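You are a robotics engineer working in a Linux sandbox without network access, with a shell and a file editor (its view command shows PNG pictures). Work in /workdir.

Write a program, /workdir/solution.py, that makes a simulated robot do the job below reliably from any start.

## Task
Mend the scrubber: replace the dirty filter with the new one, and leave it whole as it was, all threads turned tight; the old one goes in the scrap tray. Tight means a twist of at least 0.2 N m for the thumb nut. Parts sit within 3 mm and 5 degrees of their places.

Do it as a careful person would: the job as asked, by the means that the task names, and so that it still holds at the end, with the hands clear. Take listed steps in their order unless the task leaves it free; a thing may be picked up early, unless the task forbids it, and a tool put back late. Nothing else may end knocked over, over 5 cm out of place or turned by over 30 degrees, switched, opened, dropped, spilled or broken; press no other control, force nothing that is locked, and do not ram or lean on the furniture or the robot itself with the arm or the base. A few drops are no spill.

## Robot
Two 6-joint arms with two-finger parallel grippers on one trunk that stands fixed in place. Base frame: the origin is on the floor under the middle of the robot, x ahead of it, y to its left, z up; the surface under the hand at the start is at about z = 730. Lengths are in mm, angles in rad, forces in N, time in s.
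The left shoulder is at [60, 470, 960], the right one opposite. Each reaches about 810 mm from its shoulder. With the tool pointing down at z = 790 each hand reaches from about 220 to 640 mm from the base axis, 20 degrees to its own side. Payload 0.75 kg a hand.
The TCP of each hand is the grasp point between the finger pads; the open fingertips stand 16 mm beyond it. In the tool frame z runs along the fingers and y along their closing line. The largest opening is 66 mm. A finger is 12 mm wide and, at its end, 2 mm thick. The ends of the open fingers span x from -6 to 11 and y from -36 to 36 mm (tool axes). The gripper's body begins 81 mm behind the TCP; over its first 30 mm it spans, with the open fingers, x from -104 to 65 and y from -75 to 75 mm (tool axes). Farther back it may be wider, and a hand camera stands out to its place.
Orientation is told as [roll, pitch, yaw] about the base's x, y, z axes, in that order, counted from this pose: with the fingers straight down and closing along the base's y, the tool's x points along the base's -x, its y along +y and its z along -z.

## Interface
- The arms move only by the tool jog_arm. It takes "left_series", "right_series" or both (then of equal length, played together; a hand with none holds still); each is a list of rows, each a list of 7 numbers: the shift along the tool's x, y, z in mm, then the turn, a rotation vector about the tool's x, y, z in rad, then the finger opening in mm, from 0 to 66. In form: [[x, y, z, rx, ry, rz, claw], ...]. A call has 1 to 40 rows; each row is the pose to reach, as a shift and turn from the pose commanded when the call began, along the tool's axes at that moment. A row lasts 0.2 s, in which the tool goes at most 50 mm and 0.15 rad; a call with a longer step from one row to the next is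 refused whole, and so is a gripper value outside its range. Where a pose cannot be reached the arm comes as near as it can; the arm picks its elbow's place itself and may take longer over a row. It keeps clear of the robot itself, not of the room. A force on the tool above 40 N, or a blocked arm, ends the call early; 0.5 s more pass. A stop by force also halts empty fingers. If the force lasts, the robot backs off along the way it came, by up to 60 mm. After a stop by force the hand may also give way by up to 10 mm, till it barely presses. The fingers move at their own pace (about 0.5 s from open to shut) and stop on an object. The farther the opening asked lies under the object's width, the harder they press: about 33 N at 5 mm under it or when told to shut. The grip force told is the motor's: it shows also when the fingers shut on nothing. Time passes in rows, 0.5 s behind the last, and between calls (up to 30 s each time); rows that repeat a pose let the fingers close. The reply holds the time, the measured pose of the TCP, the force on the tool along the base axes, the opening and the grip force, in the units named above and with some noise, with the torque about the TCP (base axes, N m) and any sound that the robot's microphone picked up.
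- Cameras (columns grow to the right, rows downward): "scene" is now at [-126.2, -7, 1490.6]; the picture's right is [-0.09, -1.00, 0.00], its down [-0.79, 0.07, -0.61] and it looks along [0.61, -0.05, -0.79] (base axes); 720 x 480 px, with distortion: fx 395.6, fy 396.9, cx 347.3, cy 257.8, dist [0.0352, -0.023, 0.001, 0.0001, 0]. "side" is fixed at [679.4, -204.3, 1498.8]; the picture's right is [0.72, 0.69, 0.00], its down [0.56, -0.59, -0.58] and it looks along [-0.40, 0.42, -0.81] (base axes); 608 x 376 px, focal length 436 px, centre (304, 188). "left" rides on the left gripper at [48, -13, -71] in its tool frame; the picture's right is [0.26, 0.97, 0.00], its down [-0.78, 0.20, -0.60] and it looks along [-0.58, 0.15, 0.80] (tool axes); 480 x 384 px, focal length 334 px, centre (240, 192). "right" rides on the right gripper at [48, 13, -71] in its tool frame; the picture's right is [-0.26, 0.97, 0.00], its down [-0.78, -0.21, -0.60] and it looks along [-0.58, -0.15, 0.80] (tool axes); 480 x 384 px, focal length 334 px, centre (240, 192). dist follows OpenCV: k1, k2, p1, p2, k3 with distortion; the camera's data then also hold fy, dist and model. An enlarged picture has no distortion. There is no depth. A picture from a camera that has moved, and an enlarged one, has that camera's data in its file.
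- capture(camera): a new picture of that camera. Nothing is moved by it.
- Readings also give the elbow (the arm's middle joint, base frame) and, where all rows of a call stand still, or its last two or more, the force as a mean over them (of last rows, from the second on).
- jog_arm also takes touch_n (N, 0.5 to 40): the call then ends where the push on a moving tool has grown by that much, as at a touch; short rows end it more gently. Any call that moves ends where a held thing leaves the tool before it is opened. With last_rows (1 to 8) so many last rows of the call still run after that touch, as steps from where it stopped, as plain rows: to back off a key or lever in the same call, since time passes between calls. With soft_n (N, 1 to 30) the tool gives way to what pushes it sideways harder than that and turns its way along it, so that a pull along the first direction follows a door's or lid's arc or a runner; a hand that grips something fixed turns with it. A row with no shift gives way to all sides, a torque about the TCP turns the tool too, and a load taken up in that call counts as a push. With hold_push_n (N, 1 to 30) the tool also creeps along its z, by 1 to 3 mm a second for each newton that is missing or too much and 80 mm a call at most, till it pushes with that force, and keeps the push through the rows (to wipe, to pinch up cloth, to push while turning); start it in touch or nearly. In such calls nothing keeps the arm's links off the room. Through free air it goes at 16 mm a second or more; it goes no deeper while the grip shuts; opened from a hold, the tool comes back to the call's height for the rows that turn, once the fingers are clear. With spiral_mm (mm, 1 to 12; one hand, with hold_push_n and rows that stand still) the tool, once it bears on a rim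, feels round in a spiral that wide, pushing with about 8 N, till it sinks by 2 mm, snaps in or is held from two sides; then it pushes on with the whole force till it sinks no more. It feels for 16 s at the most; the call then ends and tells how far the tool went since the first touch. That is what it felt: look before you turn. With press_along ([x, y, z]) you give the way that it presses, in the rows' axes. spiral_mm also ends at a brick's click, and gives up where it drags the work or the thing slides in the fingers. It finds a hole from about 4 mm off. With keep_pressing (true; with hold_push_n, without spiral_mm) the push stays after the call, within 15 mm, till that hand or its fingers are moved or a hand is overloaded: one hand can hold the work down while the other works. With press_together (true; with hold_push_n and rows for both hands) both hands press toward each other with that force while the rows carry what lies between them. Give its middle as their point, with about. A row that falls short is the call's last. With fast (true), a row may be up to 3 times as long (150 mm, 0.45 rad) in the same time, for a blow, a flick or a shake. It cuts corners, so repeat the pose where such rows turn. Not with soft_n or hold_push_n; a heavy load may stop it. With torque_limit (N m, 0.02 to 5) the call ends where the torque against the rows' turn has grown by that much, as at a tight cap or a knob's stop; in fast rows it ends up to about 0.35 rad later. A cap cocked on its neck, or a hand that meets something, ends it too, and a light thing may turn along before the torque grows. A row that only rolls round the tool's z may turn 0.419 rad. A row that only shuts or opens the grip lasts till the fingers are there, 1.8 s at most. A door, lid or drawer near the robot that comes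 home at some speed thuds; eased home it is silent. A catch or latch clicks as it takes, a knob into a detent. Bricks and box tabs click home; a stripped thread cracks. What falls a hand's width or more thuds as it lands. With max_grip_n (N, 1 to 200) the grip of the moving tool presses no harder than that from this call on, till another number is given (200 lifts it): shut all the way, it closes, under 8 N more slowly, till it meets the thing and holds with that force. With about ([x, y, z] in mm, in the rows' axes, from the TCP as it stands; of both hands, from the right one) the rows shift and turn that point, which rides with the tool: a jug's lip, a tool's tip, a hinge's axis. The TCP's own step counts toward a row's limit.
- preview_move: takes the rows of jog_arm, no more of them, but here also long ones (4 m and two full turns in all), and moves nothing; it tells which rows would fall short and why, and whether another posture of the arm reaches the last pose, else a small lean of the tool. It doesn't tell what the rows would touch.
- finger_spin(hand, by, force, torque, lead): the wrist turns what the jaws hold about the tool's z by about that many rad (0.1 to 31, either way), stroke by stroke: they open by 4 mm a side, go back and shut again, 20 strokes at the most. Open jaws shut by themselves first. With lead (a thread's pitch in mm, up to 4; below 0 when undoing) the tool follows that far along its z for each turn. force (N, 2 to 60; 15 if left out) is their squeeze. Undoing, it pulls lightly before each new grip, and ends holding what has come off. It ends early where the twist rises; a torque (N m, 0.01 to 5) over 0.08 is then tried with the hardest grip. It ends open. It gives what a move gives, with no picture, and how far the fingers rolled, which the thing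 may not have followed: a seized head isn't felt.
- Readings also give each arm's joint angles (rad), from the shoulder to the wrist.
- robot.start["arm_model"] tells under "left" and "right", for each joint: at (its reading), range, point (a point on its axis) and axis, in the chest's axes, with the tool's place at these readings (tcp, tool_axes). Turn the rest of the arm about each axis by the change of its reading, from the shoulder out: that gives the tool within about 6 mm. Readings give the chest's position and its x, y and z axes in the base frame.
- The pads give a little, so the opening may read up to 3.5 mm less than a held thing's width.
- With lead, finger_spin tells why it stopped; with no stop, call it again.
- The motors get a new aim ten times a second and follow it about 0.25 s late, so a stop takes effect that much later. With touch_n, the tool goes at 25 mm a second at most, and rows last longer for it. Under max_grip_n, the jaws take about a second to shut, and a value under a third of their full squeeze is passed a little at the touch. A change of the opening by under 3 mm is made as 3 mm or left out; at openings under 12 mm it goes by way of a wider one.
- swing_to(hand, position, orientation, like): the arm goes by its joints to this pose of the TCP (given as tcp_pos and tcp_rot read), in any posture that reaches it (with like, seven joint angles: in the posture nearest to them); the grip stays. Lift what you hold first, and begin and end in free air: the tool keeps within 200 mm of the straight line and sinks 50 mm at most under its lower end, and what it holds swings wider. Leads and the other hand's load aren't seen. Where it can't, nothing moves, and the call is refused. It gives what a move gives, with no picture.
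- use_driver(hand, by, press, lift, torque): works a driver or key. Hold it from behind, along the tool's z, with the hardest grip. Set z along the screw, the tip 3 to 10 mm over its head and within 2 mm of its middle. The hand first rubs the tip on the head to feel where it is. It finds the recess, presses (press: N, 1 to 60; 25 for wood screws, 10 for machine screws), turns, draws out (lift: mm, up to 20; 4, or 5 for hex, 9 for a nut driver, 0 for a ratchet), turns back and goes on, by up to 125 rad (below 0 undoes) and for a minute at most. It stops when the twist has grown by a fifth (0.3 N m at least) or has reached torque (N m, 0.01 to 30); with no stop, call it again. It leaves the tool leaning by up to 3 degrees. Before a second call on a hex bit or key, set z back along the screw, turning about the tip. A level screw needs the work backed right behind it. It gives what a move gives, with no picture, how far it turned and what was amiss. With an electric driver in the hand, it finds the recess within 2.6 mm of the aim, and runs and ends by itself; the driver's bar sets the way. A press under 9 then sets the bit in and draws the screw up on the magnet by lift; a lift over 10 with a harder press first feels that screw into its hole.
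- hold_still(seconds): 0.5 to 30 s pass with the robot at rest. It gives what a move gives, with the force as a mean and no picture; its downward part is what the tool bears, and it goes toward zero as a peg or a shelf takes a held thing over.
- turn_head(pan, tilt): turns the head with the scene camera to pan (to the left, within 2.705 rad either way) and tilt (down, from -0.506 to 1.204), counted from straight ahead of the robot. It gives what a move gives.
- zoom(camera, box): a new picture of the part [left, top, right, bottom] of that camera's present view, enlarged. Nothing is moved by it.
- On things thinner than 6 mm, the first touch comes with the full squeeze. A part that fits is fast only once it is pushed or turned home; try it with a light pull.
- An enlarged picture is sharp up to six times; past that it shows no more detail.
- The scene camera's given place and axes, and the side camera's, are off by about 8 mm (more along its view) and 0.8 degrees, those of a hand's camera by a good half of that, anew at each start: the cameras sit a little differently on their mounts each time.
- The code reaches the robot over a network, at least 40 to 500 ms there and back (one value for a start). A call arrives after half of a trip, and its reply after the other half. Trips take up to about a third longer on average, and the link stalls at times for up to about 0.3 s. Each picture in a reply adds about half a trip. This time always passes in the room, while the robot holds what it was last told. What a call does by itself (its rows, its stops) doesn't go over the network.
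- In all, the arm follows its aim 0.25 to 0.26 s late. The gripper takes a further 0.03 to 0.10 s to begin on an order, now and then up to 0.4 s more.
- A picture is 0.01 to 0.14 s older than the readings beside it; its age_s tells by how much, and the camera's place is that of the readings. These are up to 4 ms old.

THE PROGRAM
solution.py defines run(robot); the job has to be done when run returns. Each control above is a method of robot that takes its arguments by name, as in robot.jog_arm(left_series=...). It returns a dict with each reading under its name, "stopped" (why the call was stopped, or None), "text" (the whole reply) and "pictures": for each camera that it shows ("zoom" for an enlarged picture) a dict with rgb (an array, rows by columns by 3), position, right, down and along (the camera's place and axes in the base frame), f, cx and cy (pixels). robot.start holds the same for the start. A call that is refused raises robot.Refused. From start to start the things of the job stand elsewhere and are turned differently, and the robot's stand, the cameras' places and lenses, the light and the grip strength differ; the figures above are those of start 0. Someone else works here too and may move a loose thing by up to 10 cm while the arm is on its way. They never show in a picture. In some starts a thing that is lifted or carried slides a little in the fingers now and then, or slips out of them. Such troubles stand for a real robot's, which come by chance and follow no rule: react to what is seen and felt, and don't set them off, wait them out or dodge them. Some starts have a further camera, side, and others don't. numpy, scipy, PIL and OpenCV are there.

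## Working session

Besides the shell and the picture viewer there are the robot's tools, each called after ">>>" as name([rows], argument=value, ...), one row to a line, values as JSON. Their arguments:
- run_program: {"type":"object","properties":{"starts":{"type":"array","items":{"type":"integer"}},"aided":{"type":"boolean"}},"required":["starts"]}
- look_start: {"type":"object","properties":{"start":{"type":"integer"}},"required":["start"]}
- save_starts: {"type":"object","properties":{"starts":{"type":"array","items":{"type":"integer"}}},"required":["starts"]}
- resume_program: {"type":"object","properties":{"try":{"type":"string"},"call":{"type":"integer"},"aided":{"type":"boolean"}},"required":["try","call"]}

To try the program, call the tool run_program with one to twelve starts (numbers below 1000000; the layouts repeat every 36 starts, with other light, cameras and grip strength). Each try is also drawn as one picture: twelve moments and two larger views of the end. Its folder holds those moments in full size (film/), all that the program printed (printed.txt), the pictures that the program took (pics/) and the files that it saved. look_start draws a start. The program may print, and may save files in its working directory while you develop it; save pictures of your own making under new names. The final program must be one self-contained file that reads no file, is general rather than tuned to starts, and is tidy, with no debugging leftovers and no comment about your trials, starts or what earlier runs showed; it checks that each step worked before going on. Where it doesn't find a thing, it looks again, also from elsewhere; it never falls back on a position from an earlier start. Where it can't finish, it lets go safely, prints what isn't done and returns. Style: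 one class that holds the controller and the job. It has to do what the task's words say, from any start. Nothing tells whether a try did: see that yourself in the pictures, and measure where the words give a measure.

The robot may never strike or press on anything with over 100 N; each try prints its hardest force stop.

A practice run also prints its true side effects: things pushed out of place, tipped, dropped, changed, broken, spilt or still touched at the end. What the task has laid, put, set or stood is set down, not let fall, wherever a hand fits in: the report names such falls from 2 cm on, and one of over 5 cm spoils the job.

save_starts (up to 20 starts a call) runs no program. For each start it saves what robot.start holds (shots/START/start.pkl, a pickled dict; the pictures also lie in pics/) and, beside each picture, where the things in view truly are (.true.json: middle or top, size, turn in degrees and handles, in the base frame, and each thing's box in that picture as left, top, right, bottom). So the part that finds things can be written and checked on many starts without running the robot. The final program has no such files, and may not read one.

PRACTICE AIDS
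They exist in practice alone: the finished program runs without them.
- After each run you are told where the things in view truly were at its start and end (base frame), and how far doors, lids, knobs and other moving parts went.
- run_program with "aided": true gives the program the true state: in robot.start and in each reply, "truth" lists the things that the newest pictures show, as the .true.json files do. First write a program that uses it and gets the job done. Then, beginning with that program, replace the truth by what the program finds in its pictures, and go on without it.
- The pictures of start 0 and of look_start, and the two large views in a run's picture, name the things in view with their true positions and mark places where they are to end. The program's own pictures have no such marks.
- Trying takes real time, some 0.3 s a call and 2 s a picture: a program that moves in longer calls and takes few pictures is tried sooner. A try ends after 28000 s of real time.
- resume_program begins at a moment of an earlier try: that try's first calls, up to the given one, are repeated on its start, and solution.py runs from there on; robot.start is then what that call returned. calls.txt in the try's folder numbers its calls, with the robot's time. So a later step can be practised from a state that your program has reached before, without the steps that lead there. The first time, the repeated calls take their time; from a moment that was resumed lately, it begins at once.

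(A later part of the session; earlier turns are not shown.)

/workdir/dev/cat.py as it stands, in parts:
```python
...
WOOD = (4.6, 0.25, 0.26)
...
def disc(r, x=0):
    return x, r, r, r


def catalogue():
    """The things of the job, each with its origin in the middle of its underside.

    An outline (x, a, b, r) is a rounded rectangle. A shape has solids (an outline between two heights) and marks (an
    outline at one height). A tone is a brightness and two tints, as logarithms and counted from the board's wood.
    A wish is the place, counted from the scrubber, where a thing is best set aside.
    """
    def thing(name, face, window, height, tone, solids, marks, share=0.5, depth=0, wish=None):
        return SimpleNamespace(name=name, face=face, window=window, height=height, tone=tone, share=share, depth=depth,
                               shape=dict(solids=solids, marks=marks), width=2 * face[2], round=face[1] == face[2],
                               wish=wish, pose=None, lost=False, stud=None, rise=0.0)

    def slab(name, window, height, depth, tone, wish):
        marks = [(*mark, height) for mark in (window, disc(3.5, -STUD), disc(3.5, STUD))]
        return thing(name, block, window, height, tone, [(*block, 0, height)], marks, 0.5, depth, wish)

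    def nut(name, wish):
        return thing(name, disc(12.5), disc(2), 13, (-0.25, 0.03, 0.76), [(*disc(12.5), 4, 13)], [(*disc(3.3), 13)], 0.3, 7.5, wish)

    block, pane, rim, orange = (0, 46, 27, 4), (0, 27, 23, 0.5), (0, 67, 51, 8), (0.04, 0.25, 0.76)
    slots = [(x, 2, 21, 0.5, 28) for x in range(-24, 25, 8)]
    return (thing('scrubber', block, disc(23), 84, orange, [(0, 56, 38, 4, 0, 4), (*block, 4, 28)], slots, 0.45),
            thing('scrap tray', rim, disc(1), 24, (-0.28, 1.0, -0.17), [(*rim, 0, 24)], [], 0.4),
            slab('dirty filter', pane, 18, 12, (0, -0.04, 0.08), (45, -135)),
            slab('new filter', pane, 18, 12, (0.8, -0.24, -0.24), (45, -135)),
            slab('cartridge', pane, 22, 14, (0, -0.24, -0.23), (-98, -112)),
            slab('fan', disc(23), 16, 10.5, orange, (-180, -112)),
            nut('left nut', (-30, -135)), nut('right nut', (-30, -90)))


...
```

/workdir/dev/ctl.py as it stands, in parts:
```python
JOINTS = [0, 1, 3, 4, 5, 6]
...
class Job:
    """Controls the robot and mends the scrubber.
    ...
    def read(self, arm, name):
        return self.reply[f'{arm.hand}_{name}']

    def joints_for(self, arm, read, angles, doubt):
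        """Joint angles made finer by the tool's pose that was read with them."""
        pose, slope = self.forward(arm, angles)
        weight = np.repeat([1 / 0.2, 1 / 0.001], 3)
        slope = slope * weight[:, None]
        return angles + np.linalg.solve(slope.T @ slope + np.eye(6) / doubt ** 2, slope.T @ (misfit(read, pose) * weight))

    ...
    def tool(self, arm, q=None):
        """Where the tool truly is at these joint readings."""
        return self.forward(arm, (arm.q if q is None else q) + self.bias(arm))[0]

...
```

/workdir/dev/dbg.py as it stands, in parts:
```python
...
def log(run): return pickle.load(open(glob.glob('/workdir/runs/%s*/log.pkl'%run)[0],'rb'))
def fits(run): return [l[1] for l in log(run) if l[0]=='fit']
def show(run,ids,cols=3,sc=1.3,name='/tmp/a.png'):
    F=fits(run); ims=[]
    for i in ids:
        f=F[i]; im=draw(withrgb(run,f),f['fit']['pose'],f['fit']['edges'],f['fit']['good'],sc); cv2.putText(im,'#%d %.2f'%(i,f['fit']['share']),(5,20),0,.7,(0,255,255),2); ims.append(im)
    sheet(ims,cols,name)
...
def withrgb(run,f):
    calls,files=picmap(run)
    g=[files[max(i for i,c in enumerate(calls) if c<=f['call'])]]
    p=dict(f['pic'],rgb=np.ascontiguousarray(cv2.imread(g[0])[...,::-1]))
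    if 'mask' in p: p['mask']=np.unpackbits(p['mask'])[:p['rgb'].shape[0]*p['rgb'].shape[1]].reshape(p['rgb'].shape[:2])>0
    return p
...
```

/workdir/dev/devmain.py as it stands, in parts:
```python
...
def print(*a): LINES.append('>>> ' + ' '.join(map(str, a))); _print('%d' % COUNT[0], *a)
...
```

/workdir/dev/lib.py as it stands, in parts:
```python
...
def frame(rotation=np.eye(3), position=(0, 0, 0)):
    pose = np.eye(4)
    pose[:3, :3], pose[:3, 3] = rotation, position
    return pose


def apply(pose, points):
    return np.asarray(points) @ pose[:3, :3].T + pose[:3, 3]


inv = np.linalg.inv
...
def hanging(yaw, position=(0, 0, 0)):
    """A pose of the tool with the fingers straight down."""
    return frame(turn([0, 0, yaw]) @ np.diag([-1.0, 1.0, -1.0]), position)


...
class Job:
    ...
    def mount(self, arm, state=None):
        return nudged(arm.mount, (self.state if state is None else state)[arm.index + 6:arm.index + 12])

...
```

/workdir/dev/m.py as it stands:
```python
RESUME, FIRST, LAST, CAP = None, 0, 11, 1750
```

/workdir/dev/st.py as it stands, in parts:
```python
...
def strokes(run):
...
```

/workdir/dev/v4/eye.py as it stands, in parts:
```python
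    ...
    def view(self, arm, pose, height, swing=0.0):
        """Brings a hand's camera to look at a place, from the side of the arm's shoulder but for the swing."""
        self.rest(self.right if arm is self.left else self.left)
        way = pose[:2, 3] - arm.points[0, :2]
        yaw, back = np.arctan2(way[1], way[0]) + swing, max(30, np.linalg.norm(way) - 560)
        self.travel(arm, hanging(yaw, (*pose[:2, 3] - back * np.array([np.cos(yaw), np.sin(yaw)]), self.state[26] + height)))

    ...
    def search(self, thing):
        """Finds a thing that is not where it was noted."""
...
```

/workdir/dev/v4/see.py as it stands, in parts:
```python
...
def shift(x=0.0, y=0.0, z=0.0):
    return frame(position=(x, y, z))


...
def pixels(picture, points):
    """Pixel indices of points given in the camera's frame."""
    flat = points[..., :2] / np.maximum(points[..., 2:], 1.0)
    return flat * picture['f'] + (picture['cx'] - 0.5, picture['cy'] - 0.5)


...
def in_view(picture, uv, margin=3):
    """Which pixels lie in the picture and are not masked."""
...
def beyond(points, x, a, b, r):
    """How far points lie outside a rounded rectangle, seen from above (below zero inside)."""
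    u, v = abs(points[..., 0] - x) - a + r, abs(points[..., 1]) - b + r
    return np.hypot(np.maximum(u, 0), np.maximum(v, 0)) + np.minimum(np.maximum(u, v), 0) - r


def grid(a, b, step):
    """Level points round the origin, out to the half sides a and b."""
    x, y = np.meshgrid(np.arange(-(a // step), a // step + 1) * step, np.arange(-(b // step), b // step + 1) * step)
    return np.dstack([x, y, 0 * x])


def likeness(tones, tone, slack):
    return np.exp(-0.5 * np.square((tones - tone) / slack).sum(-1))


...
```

View /workdir/runs/020_start72/film.png

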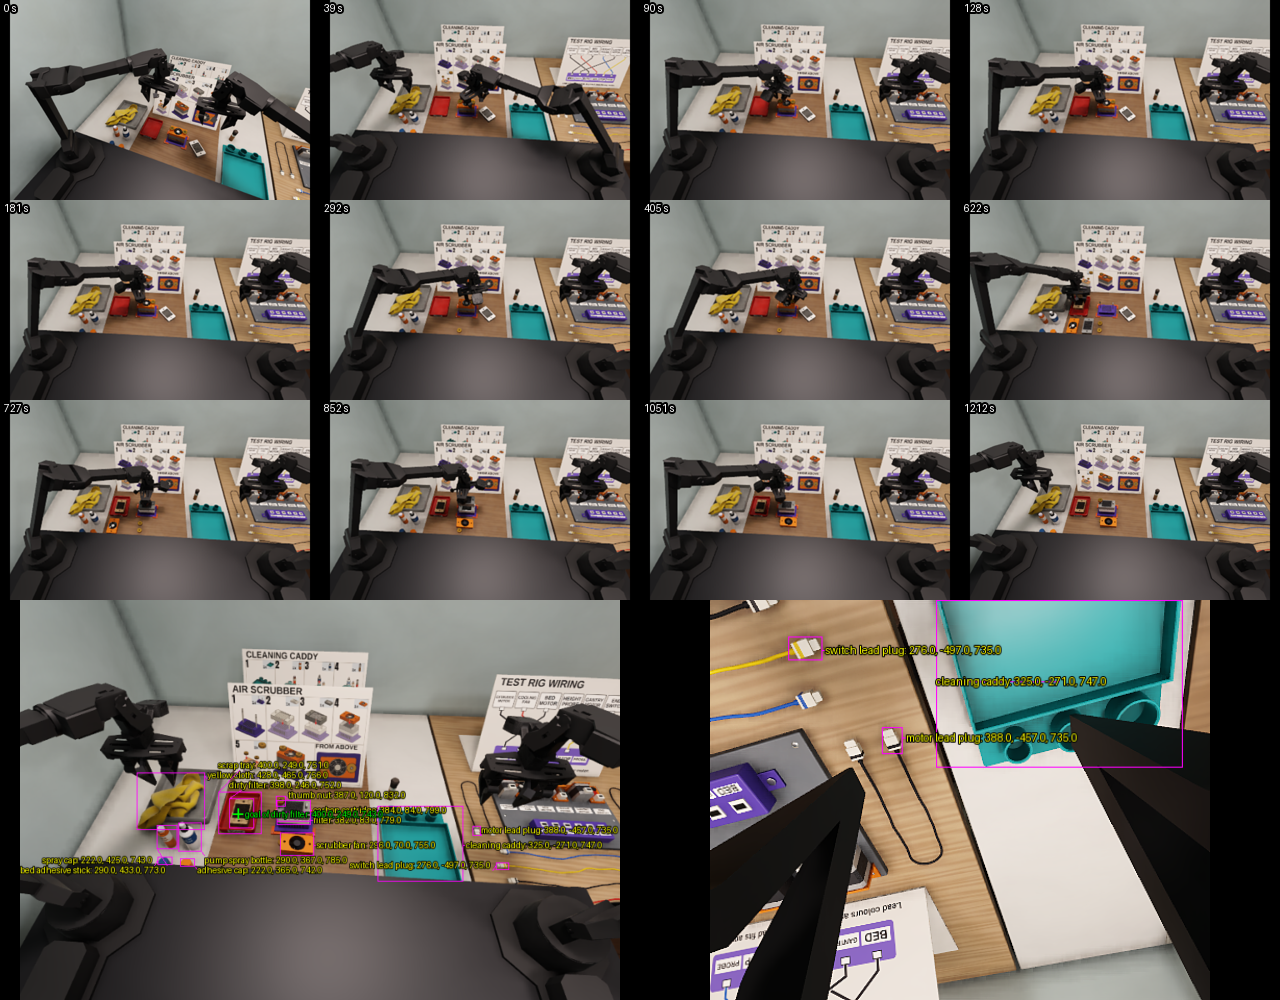

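```bash
cd /workdir/dev; cat > ecc.py <<'E'
from dbg import *
import sys
from st import strokes
def job(run):
    f=sorted(glob.glob('/workdir/runs/%s*/ck_*.pkl'%run),key=lambda g:int(g.split('_')[-1][:-4]))[2]
    j=Job.__new__(Job); vars(j).update(pickle.load(open(f,'rb'))[1]); return j
def qof(j,r):
    arm=j.left; turned=Rotation.from_euler('xyz',r['left_tcp_rot']).as_matrix()
    return j.joints_for(arm,frame(turned,r['left_tcp_pos'])@hanging(0),np.array(r['left_joint angles'])[JOINTS],0.001)
def rows(run):
    j=job(run); L=[l for l in log(run) if l[0]!='fit']; F=[f for f in fits(run) if len(f['shape']['solids'])==1 and f['shape']['solids'][0][1]==12.5 and 'q' in f['pic']]
    for s in strokes(run):
        if s[1]>20: continue
        f=[f for f in F if f['call']<s[0]][-1]
        if s[0]-f['call']>12: continue
        nut=j.tool(j.left,f['pic']['q'])@j.mount(j.left)@f['fit']['pose']
        c=apply(nut,(0,0,7)); k=max(i for i in range(s[0]-1) if L[i][0]=='jog_arm' and L[i][1].get('left_series',[[0]*7])[-1][6]>0)
        e=[apply(inv(j.tool(j.left,qof(j,L[i][2]))),c) for i in (k,k+1,s[0]-2,s[0]-1)]
        yield s,e
if __name__=='__main__':
    A=[]
    for run in sys.argv[1:]:
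        for s,e in rows(run):
            A.append(np.r_[e[0],e[1],e[2]])
            if s[12] or abs(s[3])>12 or np.hypot(*e[2][:2])>2.3: print(run[-3:],s[0],'d%.0f miss%.0f z%d tilt%d'%(s[2],s[3],s[4][2],s[7]),*[np.round(v,1) for v in e],'STOP'*s[12])
    A=np.array(A); print(len(A),A.mean(0),A.std(0),(A[:,3:6]-A[:,:3]).std(0),(A[:,6:9]-A[:,3:6]).std(0))
E
python ecc.py $(ls ../runs | grep ^020)
```

```text
100 612 d-314 miss-7 z832 tilt1 [-0.2 -0.9 14.7] [-2.4 -0.4 13.5] [-2.4 -0.4 13.5] [-2.3 -0.2  9.7] 
100 648 d-314 miss-101 z830 tilt0 [-0.9 -0.8 14.9] [-0.4 -0.1 13.9] [-0.5 -0.1 13.9] [-0.4  0.5  9.4] 
100 659 d-314 miss60 z829 tilt6 [-0.7 -0.8 14.6] [-0.1 -0.3 13.6] [-0.2 -0.2 13.6] [-7.5  7.4 14.5] STOP
112 168 d314 miss14 z829 tilt0 [ 0.7  0.6 13.6] [ 1.7  0.  10.4] [ 1.5 -0.1  8.8] [-0.1 -1.   8.7] 
112 572 d-314 miss-117 z830 tilt0 [ 0.4 -0.1 13.7] [ 0.2 -0.6 13.6] [ 0.2 -0.6 13.5] [ 0.5  0.  10.9] 
112 582 d-314 miss74 z829 tilt6 [-0.7  0.1 16.1] [-0.6 -0.3 15.3] [-0.5 -0.5 15.1] [-8.1  4.  15.1] STOP
112 600 d-69 miss-69 z829 tilt2 [-1.5  0.3 13.2] [-1.4  0.4 13. ] [-1.7  0.4 12.8] [-12.5   0.6  13.1] STOP
112 615 d-314 miss47 z829 tilt0 [-0.4 -0.4 12.7] [-0.  -0.3 14.8] [-0.  -0.5 14.7] [-0.7  0.4 10. ] 
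112 762 d-155 miss-98 z830 tilt6 [ 0.1 -0.  15.4] [-0.4  0.2 13.2] [-0.7  0.1  9.8] [-8.9  8.1 16.8] STOP
t72 658 d-314 miss-139 z830 tilt0 [ 0.6 -0.6 12.8] [ 0.5 -0.6 12.5] [ 0.2 -0.3 12.2] [1.1 0.7 8. ] 
t72 668 d-202 miss160 z829 tilt14 [-1.3  0.6 16.2] [-1.5 -0.  15.4] [-1.5 -0.1 15.3] [-17.1 -10.9  19.5] STOP
t75 245 d315 miss13 z835 tilt0 [ 0.7 -1.4 15.5] [ 0.2  0.1 15.2] [-0.2  0.5 13.6] [ 0.5 -0.3  4.1] 
t75 497 d-203 miss160 z835 tilt13 [-1.6  0.4 15.9] [-3.   0.1 14.9] [-3.   0.2 14.9] [ 1.7 -1.7 15.3] STOP
t75 586 d-314 miss-110 z832 tilt0 [-0.5 -1.  12.9] [-1.4  0.  12.5] [-0.3 -0.4 12.4] [-5.9  2.4 13.6] STOP
t75 611 d-303 miss37 z835 tilt4 [-0.4 -0.6 16.9] [ 0.8 -0.1 16.3] [ 0.9  0.5 16. ] [-8.5 10.1 13.7] STOP
t75 635 d-284 miss56 z836 tilt4 [-0.8 -0.5 15.4] [ 0.9 -1.5 16.5] [ 1.3 -0.4 15.9] [-10.4   7.1  13.2] STOP
t75 658 d-245 miss151 z836 tilt8 [ 0.2 -1.2 14. ] [ 1.4 -1.4 14.4] [ 1.6 -1.  14.2] [-13.    1.1  10.5] STOP
t79 87 d137 miss32 z833 tilt2 [-0.1 -0.3 13.6] [-2.4 -0.1 13.4] [-2.2  0.  13.3] [-11.2  -3.2  13.7] STOP
t79 201 d314 miss12 z832 tilt0 [-0.5 -0.5 11.4] [1.6 0.4 7.7] [0.8 0.4 6.8] [-0.5 -1.   6.4] 
t79 480 d-314 miss-10 z835 tilt0 [-0.8  0.  13.9] [-2.5 -0.  13.6] [-2.5 -0.3 13.4] [-1.2 -0.5  9.4] 
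t79 491 d-314 miss-2 z834 tilt0 [-1.  -0.1 16.7] [-1.7 -0.1 16.4] [-2.4 -0.3 14.6] [-1.4 -0.8 11.8] 
t79 503 d-315 miss-7 z833 tilt0 [-1.3  0.6 16. ] [-1.9 -0.7 15.9] [-2.2 -0.8 14.2] [-1.  -0.4 11.2] 
t79 547 d-313 miss-97 z830 tilt0 [ 0.7 -0.2 14.4] [ 0.7 -0.5 14.1] [ 0.5 -0.6 12.5] [1.1 0.3 9.3] 
t79 559 d-314 miss57 z829 tilt7 [ 0.1 -0.  15.4] [ 0.3 -0.2 15.1] [ 0.4 -0.3 15.1] [-6.1  2.1 15.7] STOP
t81 42 d314 miss3 z829 tilt0 [-0.6 -0.1 15.1] [-2.1  0.6 14.9] [-2.2  0.7 14.9] [-1.2  1.1 12.7] 
t81 54 d314 miss2 z830 tilt0 [-0.7  0.1 16.2] [-1.8 -0.1 15.8] [-2.6  0.  13.9] [-2.2  0.8 12.9] 
t81 185 d315 miss58 z830 tilt6 [-0.5  0.9 16.6] [ 0.5  0.8 10.4] [0.5 0.8 8. ] [-9.9 -7.7 14.1] STOP
t85 43 d315 miss10 z829 tilt0 [-1.2  0.1 16.4] [-2.8  0.2 15.8] [-3.2  0.3 15.7] [-1.2  1.5 13. ] 
t85 624 d-313 miss-104 z830 tilt6 [-0.9  0.  14. ] [-0.9  0.2 13.5] [-1.   0.3 13.5] [-8.6  3.4 14.6] STOP
t90 188 d314 miss6 z830 tilt0 [-0.5 -1.2 16.6] [-3.5 -0.1 16.9] [-3.5  0.1 16.9] [-3.9  0.1 13.5] 
t90 603 d-314 miss-84 z830 tilt2 [-0.5 -0.  16.7] [ 1.2 -0.6 14. ] [ 1.1 -0.3 13.8] [-3.2  0.7 10.4] 
t90 802 d-313 miss-96 z830 tilt0 [ 0.1 -0.9 14.4] [ 0.6 -0.6 13.4] [ 0.4 -0.6 12.2] [0.4 0.6 8.6] 
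t90 815 d-161 miss128 z829 tilt4 [-0.7 -0.1 13.3] [-1.   0.1 13. ] [-1.   0.2 13.1] [ 1.7 11.2 15.5] STOP
t90 829 d-168 miss-166 z829 tilt8 [-0.8 -0.8 12.1] [-0.6 -0.7 12.2] [-0.7 -0.5 12.3] [-2.  11.7 17. ] STOP
200 [-0.21 -0.39 15.27 -0.12 -0.07 14.32 -0.23 -0.01 13.86] [0.68 0.58 1.39 1.08 0.45 1.75 1.08 0.4  1.96] [0.9  0.59 1.39] [0.23 0.24 0.83]
```

```bash
cd /workdir/dev; cat see.py
```

```text
from types import SimpleNamespace

import cv2
import numpy as np
from scipy.optimize import lsq_linear
from scipy.spatial.transform import Rotation


def turn(vector):
    return Rotation.from_rotvec(vector).as_matrix()


def turn_of(matrix):
    return Rotation.from_matrix(matrix).as_rotvec()


def frame(rotation=np.eye(3), position=(0, 0, 0)):
    pose = np.eye(4)
    pose[:3, :3], pose[:3, 3] = rotation, position
    return pose


def apply(pose, points):
    return np.asarray(points) @ pose[:3, :3].T + pose[:3, 3]


inv = np.linalg.inv


def level(yaw, position=(0, 0, 0)):
    return frame(turn([0, 0, yaw]), position)


def shift(x=0.0, y=0.0, z=0.0):
    return frame(position=(x, y, z))


def hanging(yaw, position=(0, 0, 0)):
    """A pose of the tool with the fingers straight down."""
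    return frame(turn([0, 0, yaw]) @ np.diag([-1.0, 1.0, -1.0]), position)


def yaw_of(pose):
    return np.arctan2(-pose[0, 1], pose[1, 1])


def tilt_of(pose):
    return np.arccos(np.clip(pose[2, 2], -1, 1))


def wrapped(angle, period=2 * np.pi):
    return (angle + period / 2) % period - period / 2


def misfit(goal, pose):
    """The shift and the turn that lead from the pose to the goal."""
    return np.r_[goal[:3, 3] - pose[:3, 3], turn_of(goal[:3, :3] @ pose[:3, :3].T)]


def nudged(pose, step):
    return frame(turn(step[3:]) @ pose[:3, :3], pose[:3, 3] + step[:3])


def camera_of(picture):
    axes = np.array([picture['right'], picture['down'], picture['along']]).T
    return frame(Rotation.from_matrix(axes).as_matrix(), picture['position'])


def pixels(picture, points):
    """Pixel indices of points given in the camera's frame."""
    flat = points[..., :2] / np.maximum(points[..., 2:], 1.0)
    return flat * picture['f'] + (picture['cx'] - 0.5, picture['cy'] - 0.5)


def ring(x, a, b, r, z, step=2.0):
    """Points and tangents round a level, rounded rectangle of half sides a, b (a circle if a = b = r)."""
    rows = []
    for k in range(4):
        u, v = (b, a) if k % 2 else (a, b)
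        n, m = int(2 * (v - r) / step), max(int(1.6 * r / step), 4 if r == a else 2)
        side = [(u, (v - r) * ((2 * i + 1) / n - 1), 0, 1) for i in range(n)]
        bend = [(u - r + r * np.cos(t), v - r + r * np.sin(t), -np.sin(t), np.cos(t))
                for t in (np.arange(m) + 0.5) * np.pi / 2 / m]
        rows += [((px + 1j * py) * 1j ** k + x, (tx + 1j * ty) * 1j ** k) for px, py, tx, ty in side + bend]
    p, t = np.array(rows).T
    return np.c_[p.real, p.imag, np.full(len(p), z), t.real, t.imag, np.zeros(len(p))]


def hidden(solids, points, eye):
    """Which points lie behind one of the solids as seen from the eye."""
    ray = eye - points
    ray /= np.linalg.norm(ray, axis=1)[:, None]
    q = points[:, None] + np.r_[0.6, 1.2, 2:30:1.5, 30:120:3][:, None] * ray[:, None]
    out = np.zeros(len(points), bool)
    for x, a, b, r, z0, z1 in solids:
        out |= ((beyond(q, x, a, b, r) < -0.1) & (q[..., 2] > z0 - 0.01) & (q[..., 2] < z1 - 0.01)).any(1)
    return out


def outline(shape, eye):
    """The edges of a shape that show from the eye: rows of a point and its tangent."""
    levels = {s[:4] + (z,) for s in shape['solids'] for z in s[4:]} | set(shape['marks'])
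    parts = [ring(*level) for level in sorted(levels)]
    for x, a, b, r, z0, z1 in shape['solids']:
        rim = ring(x, a, b, r, z0, 0.25)
        facing = (eye[0] - rim[:, 0]) * rim[:, 4] - (eye[1] - rim[:, 1]) * rim[:, 3] > 0
        for p in rim[facing != np.roll(facing, 1)]:
            parts += [[[p[0], p[1], z, 0, 0, 1]] for z in np.arange(z0 + 1, z1 - 0.5, 2)]
    edges = np.vstack(parts)
    return edges[~hidden(shape['solids'], edges[:, :3], eye)]


def in_view(picture, uv, margin=3):
    """Which pixels lie in the picture and are not masked."""
    h, w = picture['rgb'].shape[:2]
    inside = (uv[..., 0] > margin) & (uv[..., 0] < w - 1 - margin) & (uv[..., 1] > margin) & (uv[..., 1] < h - 1 - margin)
    if 'mask' in picture:
        inside &= ~picture['mask'][np.clip(uv[..., 1], 0, h - 1).astype(int), np.clip(uv[..., 0], 0, w - 1).astype(int)]
    return inside


def edge_gaps(picture, pose, edges, reach):
    """How far the picture's edges lie from the drawn ones, and how that changes with the pose."""
    if 'soft' not in picture:
        picture['soft'] = cv2.GaussianBlur(picture['rgb'].astype(np.float32), (0, 0), 0.7)
    points = apply(pose, edges[:, :3])
    uv = pixels(picture, points)
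    along = pixels(picture, points + 0.1 * edges[:, 3:] @ pose[:3, :3].T) - uv
    along /= np.linalg.norm(along, axis=1)[:, None] + 1e-9
    normal = along[:, ::-1] * (1, -1)
    steps = np.arange(-reach - 1.5, reach + 1.6, 0.5)
    line = uv[:, None] + steps[:, None] * normal[:, None]
    profile = sum(cv2.remap(picture['soft'], (line + k * along[:, None]).astype(np.float32), None, cv2.INTER_LINEAR,
                            borderMode=cv2.BORDER_REPLICATE) for k in (-1.2, 0, 1.2)) / 3
    slope, steps = np.linalg.norm(profile[:, 2:] - profile[:, :-2], axis=2), steps[1:-1]
    a, b, c = slope[:, :-2], slope[:, 1:-1], slope[:, 2:]
    merit = np.sqrt(b) * np.exp(-0.5 * (steps[1:-1] / (0.8 * reach)) ** 2) * ((b >= a) & (b >= c))
    i, k = np.arange(len(uv)), merit.argmax(1)
    a, b, c = a[i, k], b[i, k], c[i, k]
    gap = steps[k + 1] + 0.25 * (a - c) / np.minimum(a - 2 * b + c, -1e-6)
    seen = in_view(picture, uv)
    weight = seen * (merit[i, k] > 0) * np.clip((b - 2.5) / 6, 0, 1)
    grad = np.c_[normal, -(normal * points[:, :2]).sum(1) / points[:, 2]] * picture['f'] / points[:, 2:]
    return np.where(weight > 0, gap, 0), weight, np.c_[grad, np.cross(points - pose[:3, 3], grad)], seen


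def refine(picture, pose, edges, guess, spread, reaches=(6, 4, 3, 2, 2, 1.5)):
    """Fits a pose (camera's frame) to the picture's edges; spread holds the doubts of the guess in its own axes."""
    axes = np.kron(np.eye(2), guess[:3, :3])
    stiff = axes / np.square(spread) @ axes.T
    for reach in reaches:
        gap, weight, slope, seen = edge_gaps(picture, pose, edges, reach)
        step, noise = np.zeros(6), max(0.45, reach / 3.5)
        for _ in range(6):
            w = weight / (1 + ((gap - slope @ step) / (1.5 * noise)) ** 2) ** 2 / (2 * noise) ** 2
            firmness = slope.T @ (slope * w[:, None])
            step = np.linalg.solve(firmness + stiff, slope.T @ (w * gap) - stiff @ misfit(pose, guess))
        pose = nudged(pose, step)
    good = weight * np.exp(-((gap - slope @ step) / 0.8) ** 2)
    return SimpleNamespace(pose=pose, share=good.sum() / max(seen.sum(), 0.3 * len(seen)), good=good, edges=edges,
                           firmness=firmness)


def edge_field(picture, blur):
    """Local edge direction as a doubled angle, nearly independent of contrast."""
    if picture.get('field') is None:
        image = cv2.GaussianBlur(np.sqrt(picture['rgb'].astype(np.float32) + 10), (0, 0), 1.0)
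        g = cv2.Sobel(image, -1, 1, 0) + 1j * cv2.Sobel(image, -1, 0, 1)
        field = (g * g).sum(2) / ((abs(g) ** 2).sum(2) + 6.0)
        if 'mask' in picture:
            field[picture['mask']] = 0
        picture['field'] = np.dstack([field.real, field.imag]).astype(np.float32)
    return cv2.GaussianBlur(picture['field'], (0, 0), blur)


def rate(picture, field, rotations, positions, edges):
    """How well the edges agree with the picture for each of many poses (camera's frame)."""
    scores, (f, cx, cy) = [], (float(picture[key]) for key in ('f', 'cx', 'cy'))
    points, tangents = edges[:, :3].T.astype(np.float32), edges[:, 3:].T.astype(np.float32)
    for i in range(0, len(positions), 4000):
        turned = rotations[i:i + 4000].astype(np.float32)
        p, t = turned @ points + positions[i:i + 4000, :, None].astype(np.float32), turned @ tangents
        x, y = p[:, 0] / p[:, 2], p[:, 1] / p[:, 2]
        dx, dy = t[:, 0] - x * t[:, 2], t[:, 1] - y * t[:, 2]
        seen = cv2.remap(field, x * f + (cx - 0.5), y * f + (cy - 0.5), cv2.INTER_LINEAR)
        scores.append(((seen[..., 0] * (dy * dy - dx * dx) - seen[..., 1] * 2 * dx * dy) / (dx * dx + dy * dy + 1e-6)).mean(1))
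    return np.concatenate(scores)


def anneal(picture, pose, edges, spread, seed, count=1200):
    """Random search round a pose; spread holds the doubts along the thing's axes and about them, through its middle."""
    rng, spread = np.random.default_rng(seed), np.array(spread, float)
    scale = picture['f'] / np.linalg.norm(pose[:3, 3])
    edges, middle = edges[::max(1, len(edges) // 130)], edges[:, :3].mean(0)
    offsets = rng.normal(size=(3 * count, 6)) * spread
    jitter = max(spread[:3].max() * scale / 2.5, 2.5)
    share = 0.4
    while True:
        rotations = pose[:3, :3] @ turn(offsets[:, 3:])
        positions = apply(pose, offsets[:, :3] + middle) - rotations @ middle
        score = rate(picture, edge_field(picture, jitter), rotations, positions, edges)
        score -= 0.006 * score.max() * np.square(offsets / spread).sum(1)
        best = np.argsort(-score)[:count // 15]
        if jitter < 1.5:
            return [frame(rotations[i], positions[i]) for i in best[:12:4]]
        kept = offsets[rng.choice(best, count)]
        offsets = kept + 0.35 * (offsets[rng.choice(best, count)] - offsets[rng.choice(best, count)]) + rng.normal(size=(count, 6)) * spread * share * 0.3
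        jitter, share = jitter * 0.8, share * 0.8


def locate(picture, guess, shape, spread, enough=0.0):
    """The pose of a shape in the camera's frame, searched for round a guess, and anew while too few edges agree."""
    def fit_from(pose, *reaches):
        return refine(picture, pose, outline(shape, inv(pose)[:3, 3]), guess, spread, *reaches)

    best = fit_from(guess)
    for seed in range(6):
        pose, doubts = (best.pose, np.minimum(spread, 5)) if seed % 2 else (guess, spread)
        starts = anneal(picture, pose, outline(shape, inv(pose)[:3, 3]), doubts, seed)
        best = max(best, *map(fit_from, starts), key=lambda fit: fit.share)
        if best.share > enough:
            break
    return fit_from(best.pose, (3, 2, 1.5))


def beyond(points, x, a, b, r):
    """How far points lie outside a rounded rectangle, seen from above (below zero inside)."""
    u, v = abs(points[..., 0] - x) - a + r, abs(points[..., 1]) - b + r
    return np.hypot(np.maximum(u, 0), np.maximum(v, 0)) + np.minimum(np.maximum(u, v), 0) - r


def grid(a, b, step):
    """Level points round the origin, out to the half sides a and b."""
    x, y = np.meshgrid(np.arange(-(a // step), a // step + 1) * step, np.arange(-(b // step), b // step + 1) * step)
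    return np.dstack([x, y, 0 * x])


def likeness(tones, tone, slack):
    return np.exp(-0.5 * np.square((tones - tone) / slack).sum(-1))


def coloured_spots(picture, plane, half_sides, thing, count=4):
    """Poses on a plane (camera's frame) where the picture has the colour and the pattern of the thing's top, with scores."""
    points = grid(*half_sides, 2.0)
    uv = pixels(picture, apply(plane @ shift(z=thing.height), points)).astype(np.float32)
    soft = cv2.GaussianBlur(picture['rgb'], (0, 0), 0.6 * picture['f'] / np.linalg.norm(plane[:3, 3]))
    logs, seen = np.log(cv2.remap(soft, uv, None, cv2.INTER_LINEAR) + 12.0), in_view(picture, uv)
    tones, wood = np.dstack([logs.mean(2), logs[..., 0] - logs[..., 1], logs[..., 1] - logs[..., 2]]), np.array(WOOD)
    for _ in range(3):
        weight = likeness(tones, wood, (0.4, 0.1, 0.1)) * seen + 1e-12
        wood = (tones * weight[..., None]).sum((0, 1)) / weight.sum()
    like = likeness(tones - wood, thing.tone, (0.4, 0.17, 0.22)) * seen
    bare = np.maximum(like, likeness(tones, wood, (0.3, 0.1, 0.1)))

    def mean_over(patch, image=like):
        return cv2.filter2D(image.astype(np.float32), -1, patch / max(patch.sum(), 1), borderType=cv2.BORDER_CONSTANT)

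    yaws, scores = np.arange(1 if thing.round else 18) * np.pi / 18, []
    for yaw in yaws:
        near = apply(level(-yaw), grid(thing.face[1] * 1.4 + 10, thing.face[1] * 1.4 + 10, 2.0))
        face, window = beyond(near, *thing.face), beyond(near, *thing.window)
        ends = [(face < -1) & (window > 1) & (side * near[..., 0] >= 0) for side in (-1, 1)]
        ends = [mean_over(end) / np.maximum(mean_over(end, seen), 0.6) for end in ends]
        scores.append(np.minimum(*ends) * (1 - mean_over(window < -2, bare)) * (1 - 0.7 * mean_over((face > 2) & (face < 10))))
    best, turns, spots = np.max(scores, 0), np.argmax(scores, 0), []
    for _ in range(count):
        at = np.unravel_index(best.argmax(), best.shape)
        spots.append((best[at], plane @ level(yaws[turns[at]], points[at])))
        best[np.linalg.norm(points - points[at], axis=2) < thing.width] = 0
    return spots
```

```bash
cd /workdir/dev; python - <<'E'
from dbg import *
show('020_start72',[122,138,140,125],cols=2,sc=1.4)
L=[l for l in log('020_start72') if l[0]!='fit']
n,a,r=L[445]; rows=np.array(a['left_series']); print(len(rows)); print(np.round(rows[::2,:6],2)); print(L[444][2]['left_tcp_pos'],r['left_tcp_pos'],L[444][2]['time'],r['time'])
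E
```

```text
20
[[   0.46   -1.42  -19.58    0.      0.      0.  ]
 [   1.85   -3.59  -58.48    0.01    0.01    0.01]
 [   3.08   -5.7   -97.45    0.01    0.01    0.01]
 [  -0.55  -18.27  -84.81   -0.02    0.04    0.14]
 [ -13.94  -48.24  -82.67   -0.01    0.04    0.39]
 [ -27.33  -78.29  -80.51   -0.01    0.04    0.63]
 [ -40.71 -108.4   -78.33    0.      0.05    0.88]
 [ -54.09 -138.57  -76.14    0.01    0.05    1.12]
 [ -67.48 -168.79  -73.94    0.02    0.05    1.36]
 [ -80.89 -199.08  -71.74    0.02    0.05    1.61]]Traceback (most recent call last):
  File "<stdin>", line 4, in <module>
KeyError: 'left_tcp_pos'
```

View /tmp/a.png

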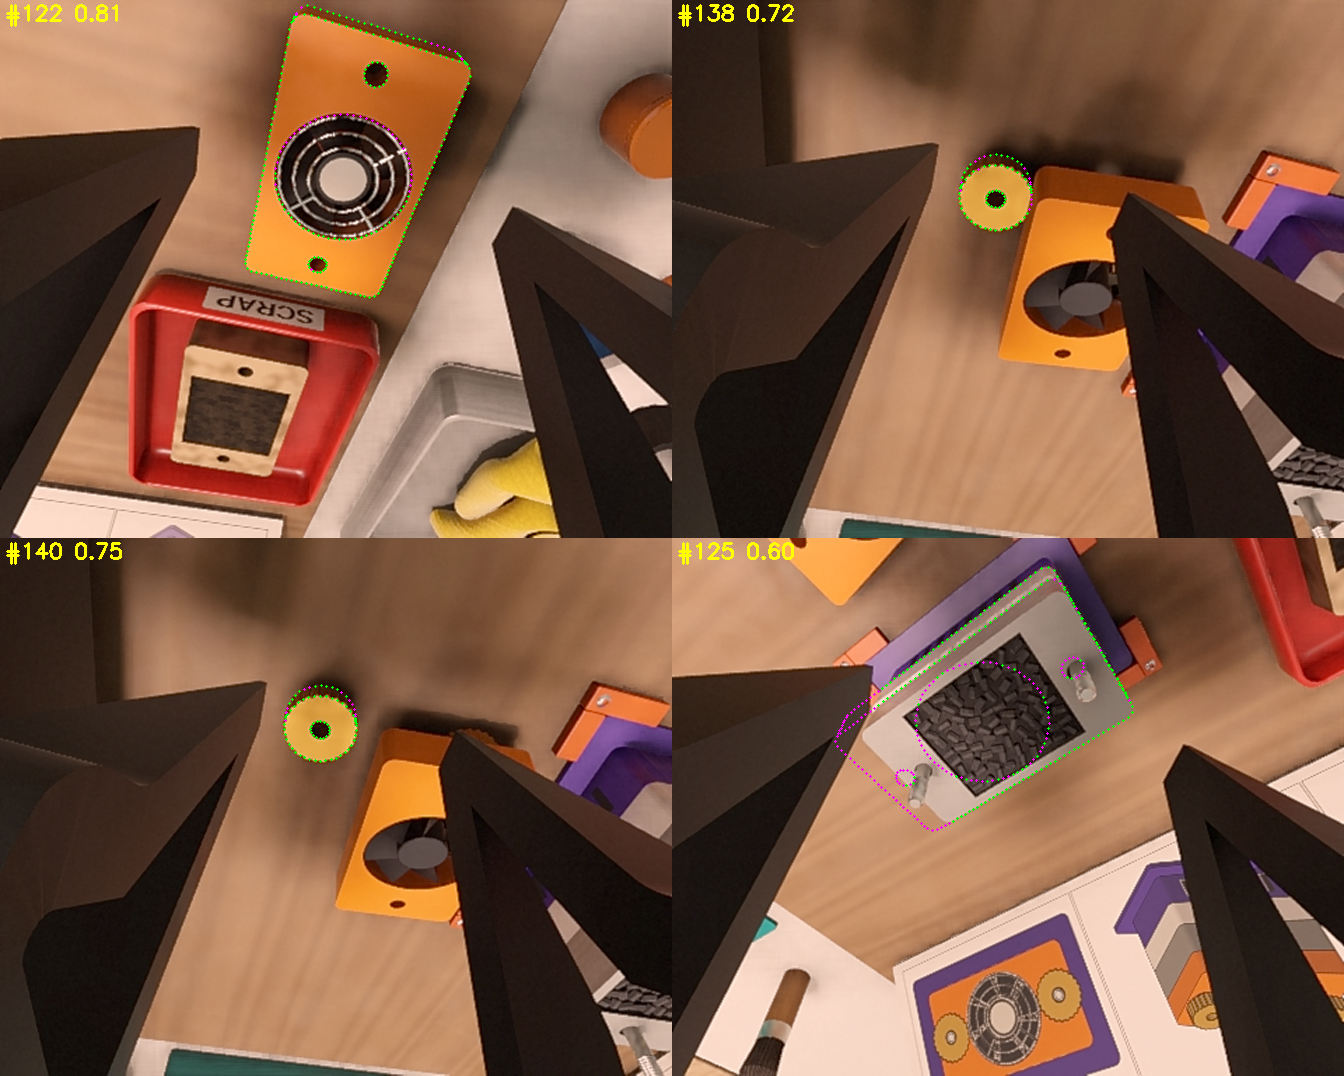

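```bash
cd /workdir/dev; cp -r see.py cat.py ctl.py eye.py job.py devmain.py $(mkdir -p v5; echo v5)/; python - <<'E'
from ed import *
import inspect,ed; print(inspect.getsource(ed))
E
python - <<'E'
import re
s=open('/workdir/dev/see.py').read()
old=s[s.index('def coloured_spots'):s.index("    def mean_over")]
new='''def tones_on(picture, plane, half_sides):
    """Points on a plane (camera's frame), their tones counted from that of the wood, and which of them are in view."""
    points = grid(*half_sides, 2.0)
    uv = pixels(picture, apply(plane, points)).astype(np.float32)
    soft = cv2.GaussianBlur(picture['rgb'], (0, 0), 0.6 * picture['f'] / np.linalg.norm(plane[:3, 3]))
    logs, seen = np.log(cv2.remap(soft, uv, None, cv2.INTER_LINEAR) + 12.0), in_view(picture, uv)
    tones, wood = np.dstack([logs.mean(2), logs[..., 0] - logs[..., 1], logs[..., 1] - logs[..., 2]]), np.array(WOOD)
    for _ in range(3):
        weight = likeness(tones, wood, (0.4, 0.1, 0.1)) * seen + 1e-12
        wood = (tones * weight[..., None]).sum((0, 1)) / weight.sum()
    return points, tones - wood, seen


def coloured_spots(picture, plane, half_sides, thing, count=4):
    """Poses on a plane (camera's frame) where the picture has the colour and the pattern of the thing's top, with scores."""
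    points, tones, seen = tones_on(picture, plane @ shift(z=thing.height), half_sides)
    like = likeness(tones, thing.tone, (0.4, 0.17, 0.22)) * seen
    bare = np.maximum(like, likeness(tones, 0, (0.3, 0.1, 0.1)))

'''
open('/workdir/dev/see.py','w').write(s.replace(old,new))
E
./mk.sh m.py; cat > t8.py <<'E'
from dbg import *
import re,sys,collections
T={t.name:t for t in catalogue()}; out=collections.defaultdict(list)
for run in sorted(d for d in os.listdir('../runs') if d[:3] in('020',)):
    F=fits(run)
    for l in open('../runs/%s/trace.txt'%run):
        m=re.search(r'look (left|right) (.*) True #(\d+) (\S+)',l)
        if m and m[2]!='scrap tray':
            f=F[int(m[3])]; t=T[m[2]]; p=withrgb(run,f)
            pts,tones,seen=tones_on(p,f['fit']['pose']@shift(z=t.height),(130,130))
            face=seen&(beyond(pts,*t.face)<-1.5)&(beyond(pts,*t.window)>2); hub=seen&(beyond(pts,*disc(6))<0)
            out[m[2].replace('left ','').replace('right ','')].append((run[-3:],m[3],m[4],np.median(tones[face],0),np.median(tones[hub],0) if hub.any() else None))
for k,v in out.items():
    A=np.array([x[3] for x in v]); print(k,T.get(k,T['left nut']).tone,len(v),'mean',A.mean(0),'sd',A.std(0),'min',A.min(0),'max',A.max(0),'share',min(x[2] for x in v))
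for x in out['fan']: print(*x) if x[0] in('t72','t90') else None
E
python t8.py
```

```text
def sub(f,a,b,n=1):
    s=open(f).read(); assert s.count(a)==n,(f,a,s.count(a)); open(f,'w').write(s.replace(a,b))
def between(f,a,b,new):
    s=open(f).read(); i=s.index(a); j=s.index(b,i) if b else len(s); open(f,'w').write(s[:i]+new+s[j:])

nut (-0.25, 0.03, 0.76) 35 mean [-0.27 -0.01  0.65] sd [0.33 0.04 0.03] min [-1.02 -0.06  0.57] max [0.22 0.14 0.71] share 0.48
fan (0.04, 0.25, 0.76) 29 mean [-0.2   0.3   0.61] sd [0.13 0.22 0.35] min [-0.71 -0.22 -0.26] max [-0.01  0.6   0.99] share 0.55
cartridge (0, -0.24, -0.23) 27 mean [ 0.24 -0.24 -0.23] sd [0.16 0.04 0.04] min [-0.12 -0.32 -0.26] max [ 0.8  -0.12 -0.1 ] share 0.62
dirty filter (0, -0.04, 0.08) 7 mean [-0.12  0.    0.08] sd [0.13 0.07 0.09] min [-0.4  -0.03  0.03] max [-0.01  0.19  0.31] share 0.64
new filter (0.8, -0.24, -0.24) 34 mean [ 0.46 -0.21 -0.25] sd [0.18 0.01 0.02] min [ 0.12 -0.24 -0.29] max [ 0.95 -0.19 -0.22] share 0.62
t72 78 0.81 [-0.12  0.17  0.68] [ 0.49 -0.23 -0.26]
t72 79 0.79 [-0.71  0.58  0.99] [-0.1  -0.06 -0.02]
t72 90 0.83 [-0.33  0.6   0.94] [ 0.27 -0.05 -0.02]
t72 122 0.81 [-0.27  0.51  0.98] [ 0.27 -0.03 -0.01]
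t72 123 0.79 [-0.34  0.59  0.94] [ 0.26 -0.05 -0.02]
t72 125 0.60 [-0.01 -0.22 -0.25] [-1.02 -0.17 -0.28]
t72 126 0.55 [-0.14 -0.19 -0.2 ] [-1.3  -0.15 -0.22]
t72 127 0.59 [-0.15 -0.21 -0.26] [-0.9  -0.17 -0.3 ]
t72 128 0.62 [-0.16 -0.21 -0.26] [-1.48 -0.19 -0.3 ]
t90 76 0.76 [-0.08  0.23  0.68] [ 0.52 -0.21 -0.22]
t90 77 0.76 [-0.3   0.39  0.71] [ 0.32 -0.25 -0.23]
t90 88 0.80 [-0.11  0.38  0.66] [ 0.41 -0.25 -0.2 ]
t90 128 0.78 [-0.14  0.35  0.78] [ 0.44 -0.21 -0.19]
t90 129 0.74 [-0.18  0.39  0.68] [ 0.3  -0.24 -0.21]
```

```bash
cd /workdir/runs; for f in 01[2-9]*/trace.txt 020*/trace.txt; do grep -B3 "slipped out" $f | grep -v "^--" | cut -c1-130 | sed "s|^|${f%%/*} |"; done | grep -v "settle\|sight"; ls -d 01[2-9]* 020* | tr '\n' ' '
```

```text
014_start72 156 t354 move  [378.1  86.6 853. ] [ 0.8 -1.   0.4 -0.4 -0.2  0.1] [-0.3, 0.4, -4.3]
014_start72 157 t356 STOP row 6 (left hand): the held thing left the tool
014_start72 157 t356    TRUE fan 380,86,815,-90,0
014_start72 >>> Trying again: the fan slipped out of the hand.
019_start112 319 t493 place right nut [346.4  65.7 738.9] y-0 t0.0
019_start112 320 t502 STOP row 26 (left hand): the held thing left the tool
019_start112 320 t502    TRUE nut 340,59,745,-172,0
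019_start112 >>> Trying again: the right nut slipped out of the hand.
019_start75 582 t974 move  [315.6 212.2 761.1] [-0.4 -0.9  0.3 -0.2  0.   0.4] [-2.6, 3.1, 1.6]
019_start75 583 t976 roll J7 0.731 gap 52.8 33.1 F [-2.9, 3.0, 2.1] M 0.01 [316.  211.8 760.7]
019_start75 584 t978 STOP row 4 (left hand): the held thing left the tool
019_start75 >>> Trying again: the fan slipped out of the hand.
020_start72 305 t499 move  [379.6  81.7 841.4] [ 0.6 -0.2  3.1  0.1 -0.   0.4] [-1.0, 0.8, -4.2]
020_start72 306 t501 STOP row 6 (left hand): the held thing left the tool
020_start72 306 t501    TRUE fan 380,85,815,-89,0
020_start72 >>> Trying again: the fan slipped out of the hand.
020_start72 445 t743 hold fan True #124 0.76 [ 0.4  0.4 -0.9 -0.   0.4 -0. ] [-0.1 -0.  -0.8 -0.2  0.4  0. ]
020_start72 446 t748 STOP row 20 (left hand): the held thing left the tool
020_start72 446 t748    TRUE fan 286,89,756,-85,168; nut 289,115,747,-13,12
020_start72 >>> Trying again: the fan slipped out of the hand.
020_start90 297 t473 move  [389.   33.2 840.2] [ 0.3 -0.6  3.6 -0.3 -0.1 -0.1] [6.0, -8.6, -2.0]
020_start90 298 t476 STOP row 6 (left hand): the held thing left the tool
020_start90 298 t476    TRUE fan 380,35,815,-90,0; cart 380,35,796,-90,0
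020_start90 >>> Trying again: the fan slipped out of the hand.
012_start0 013_start36 013_start39 013_start43 013_start63 014_start100 014_start72 014_start75 014_start79 015_start100 016_start100 017_start100 018_start100 019_start100 019_start112 019_start72 019_start75 019_start79 020_start100 020_start112 020_start72 020_start75 020_start79 020_start81 020_start85 020_start90 
```

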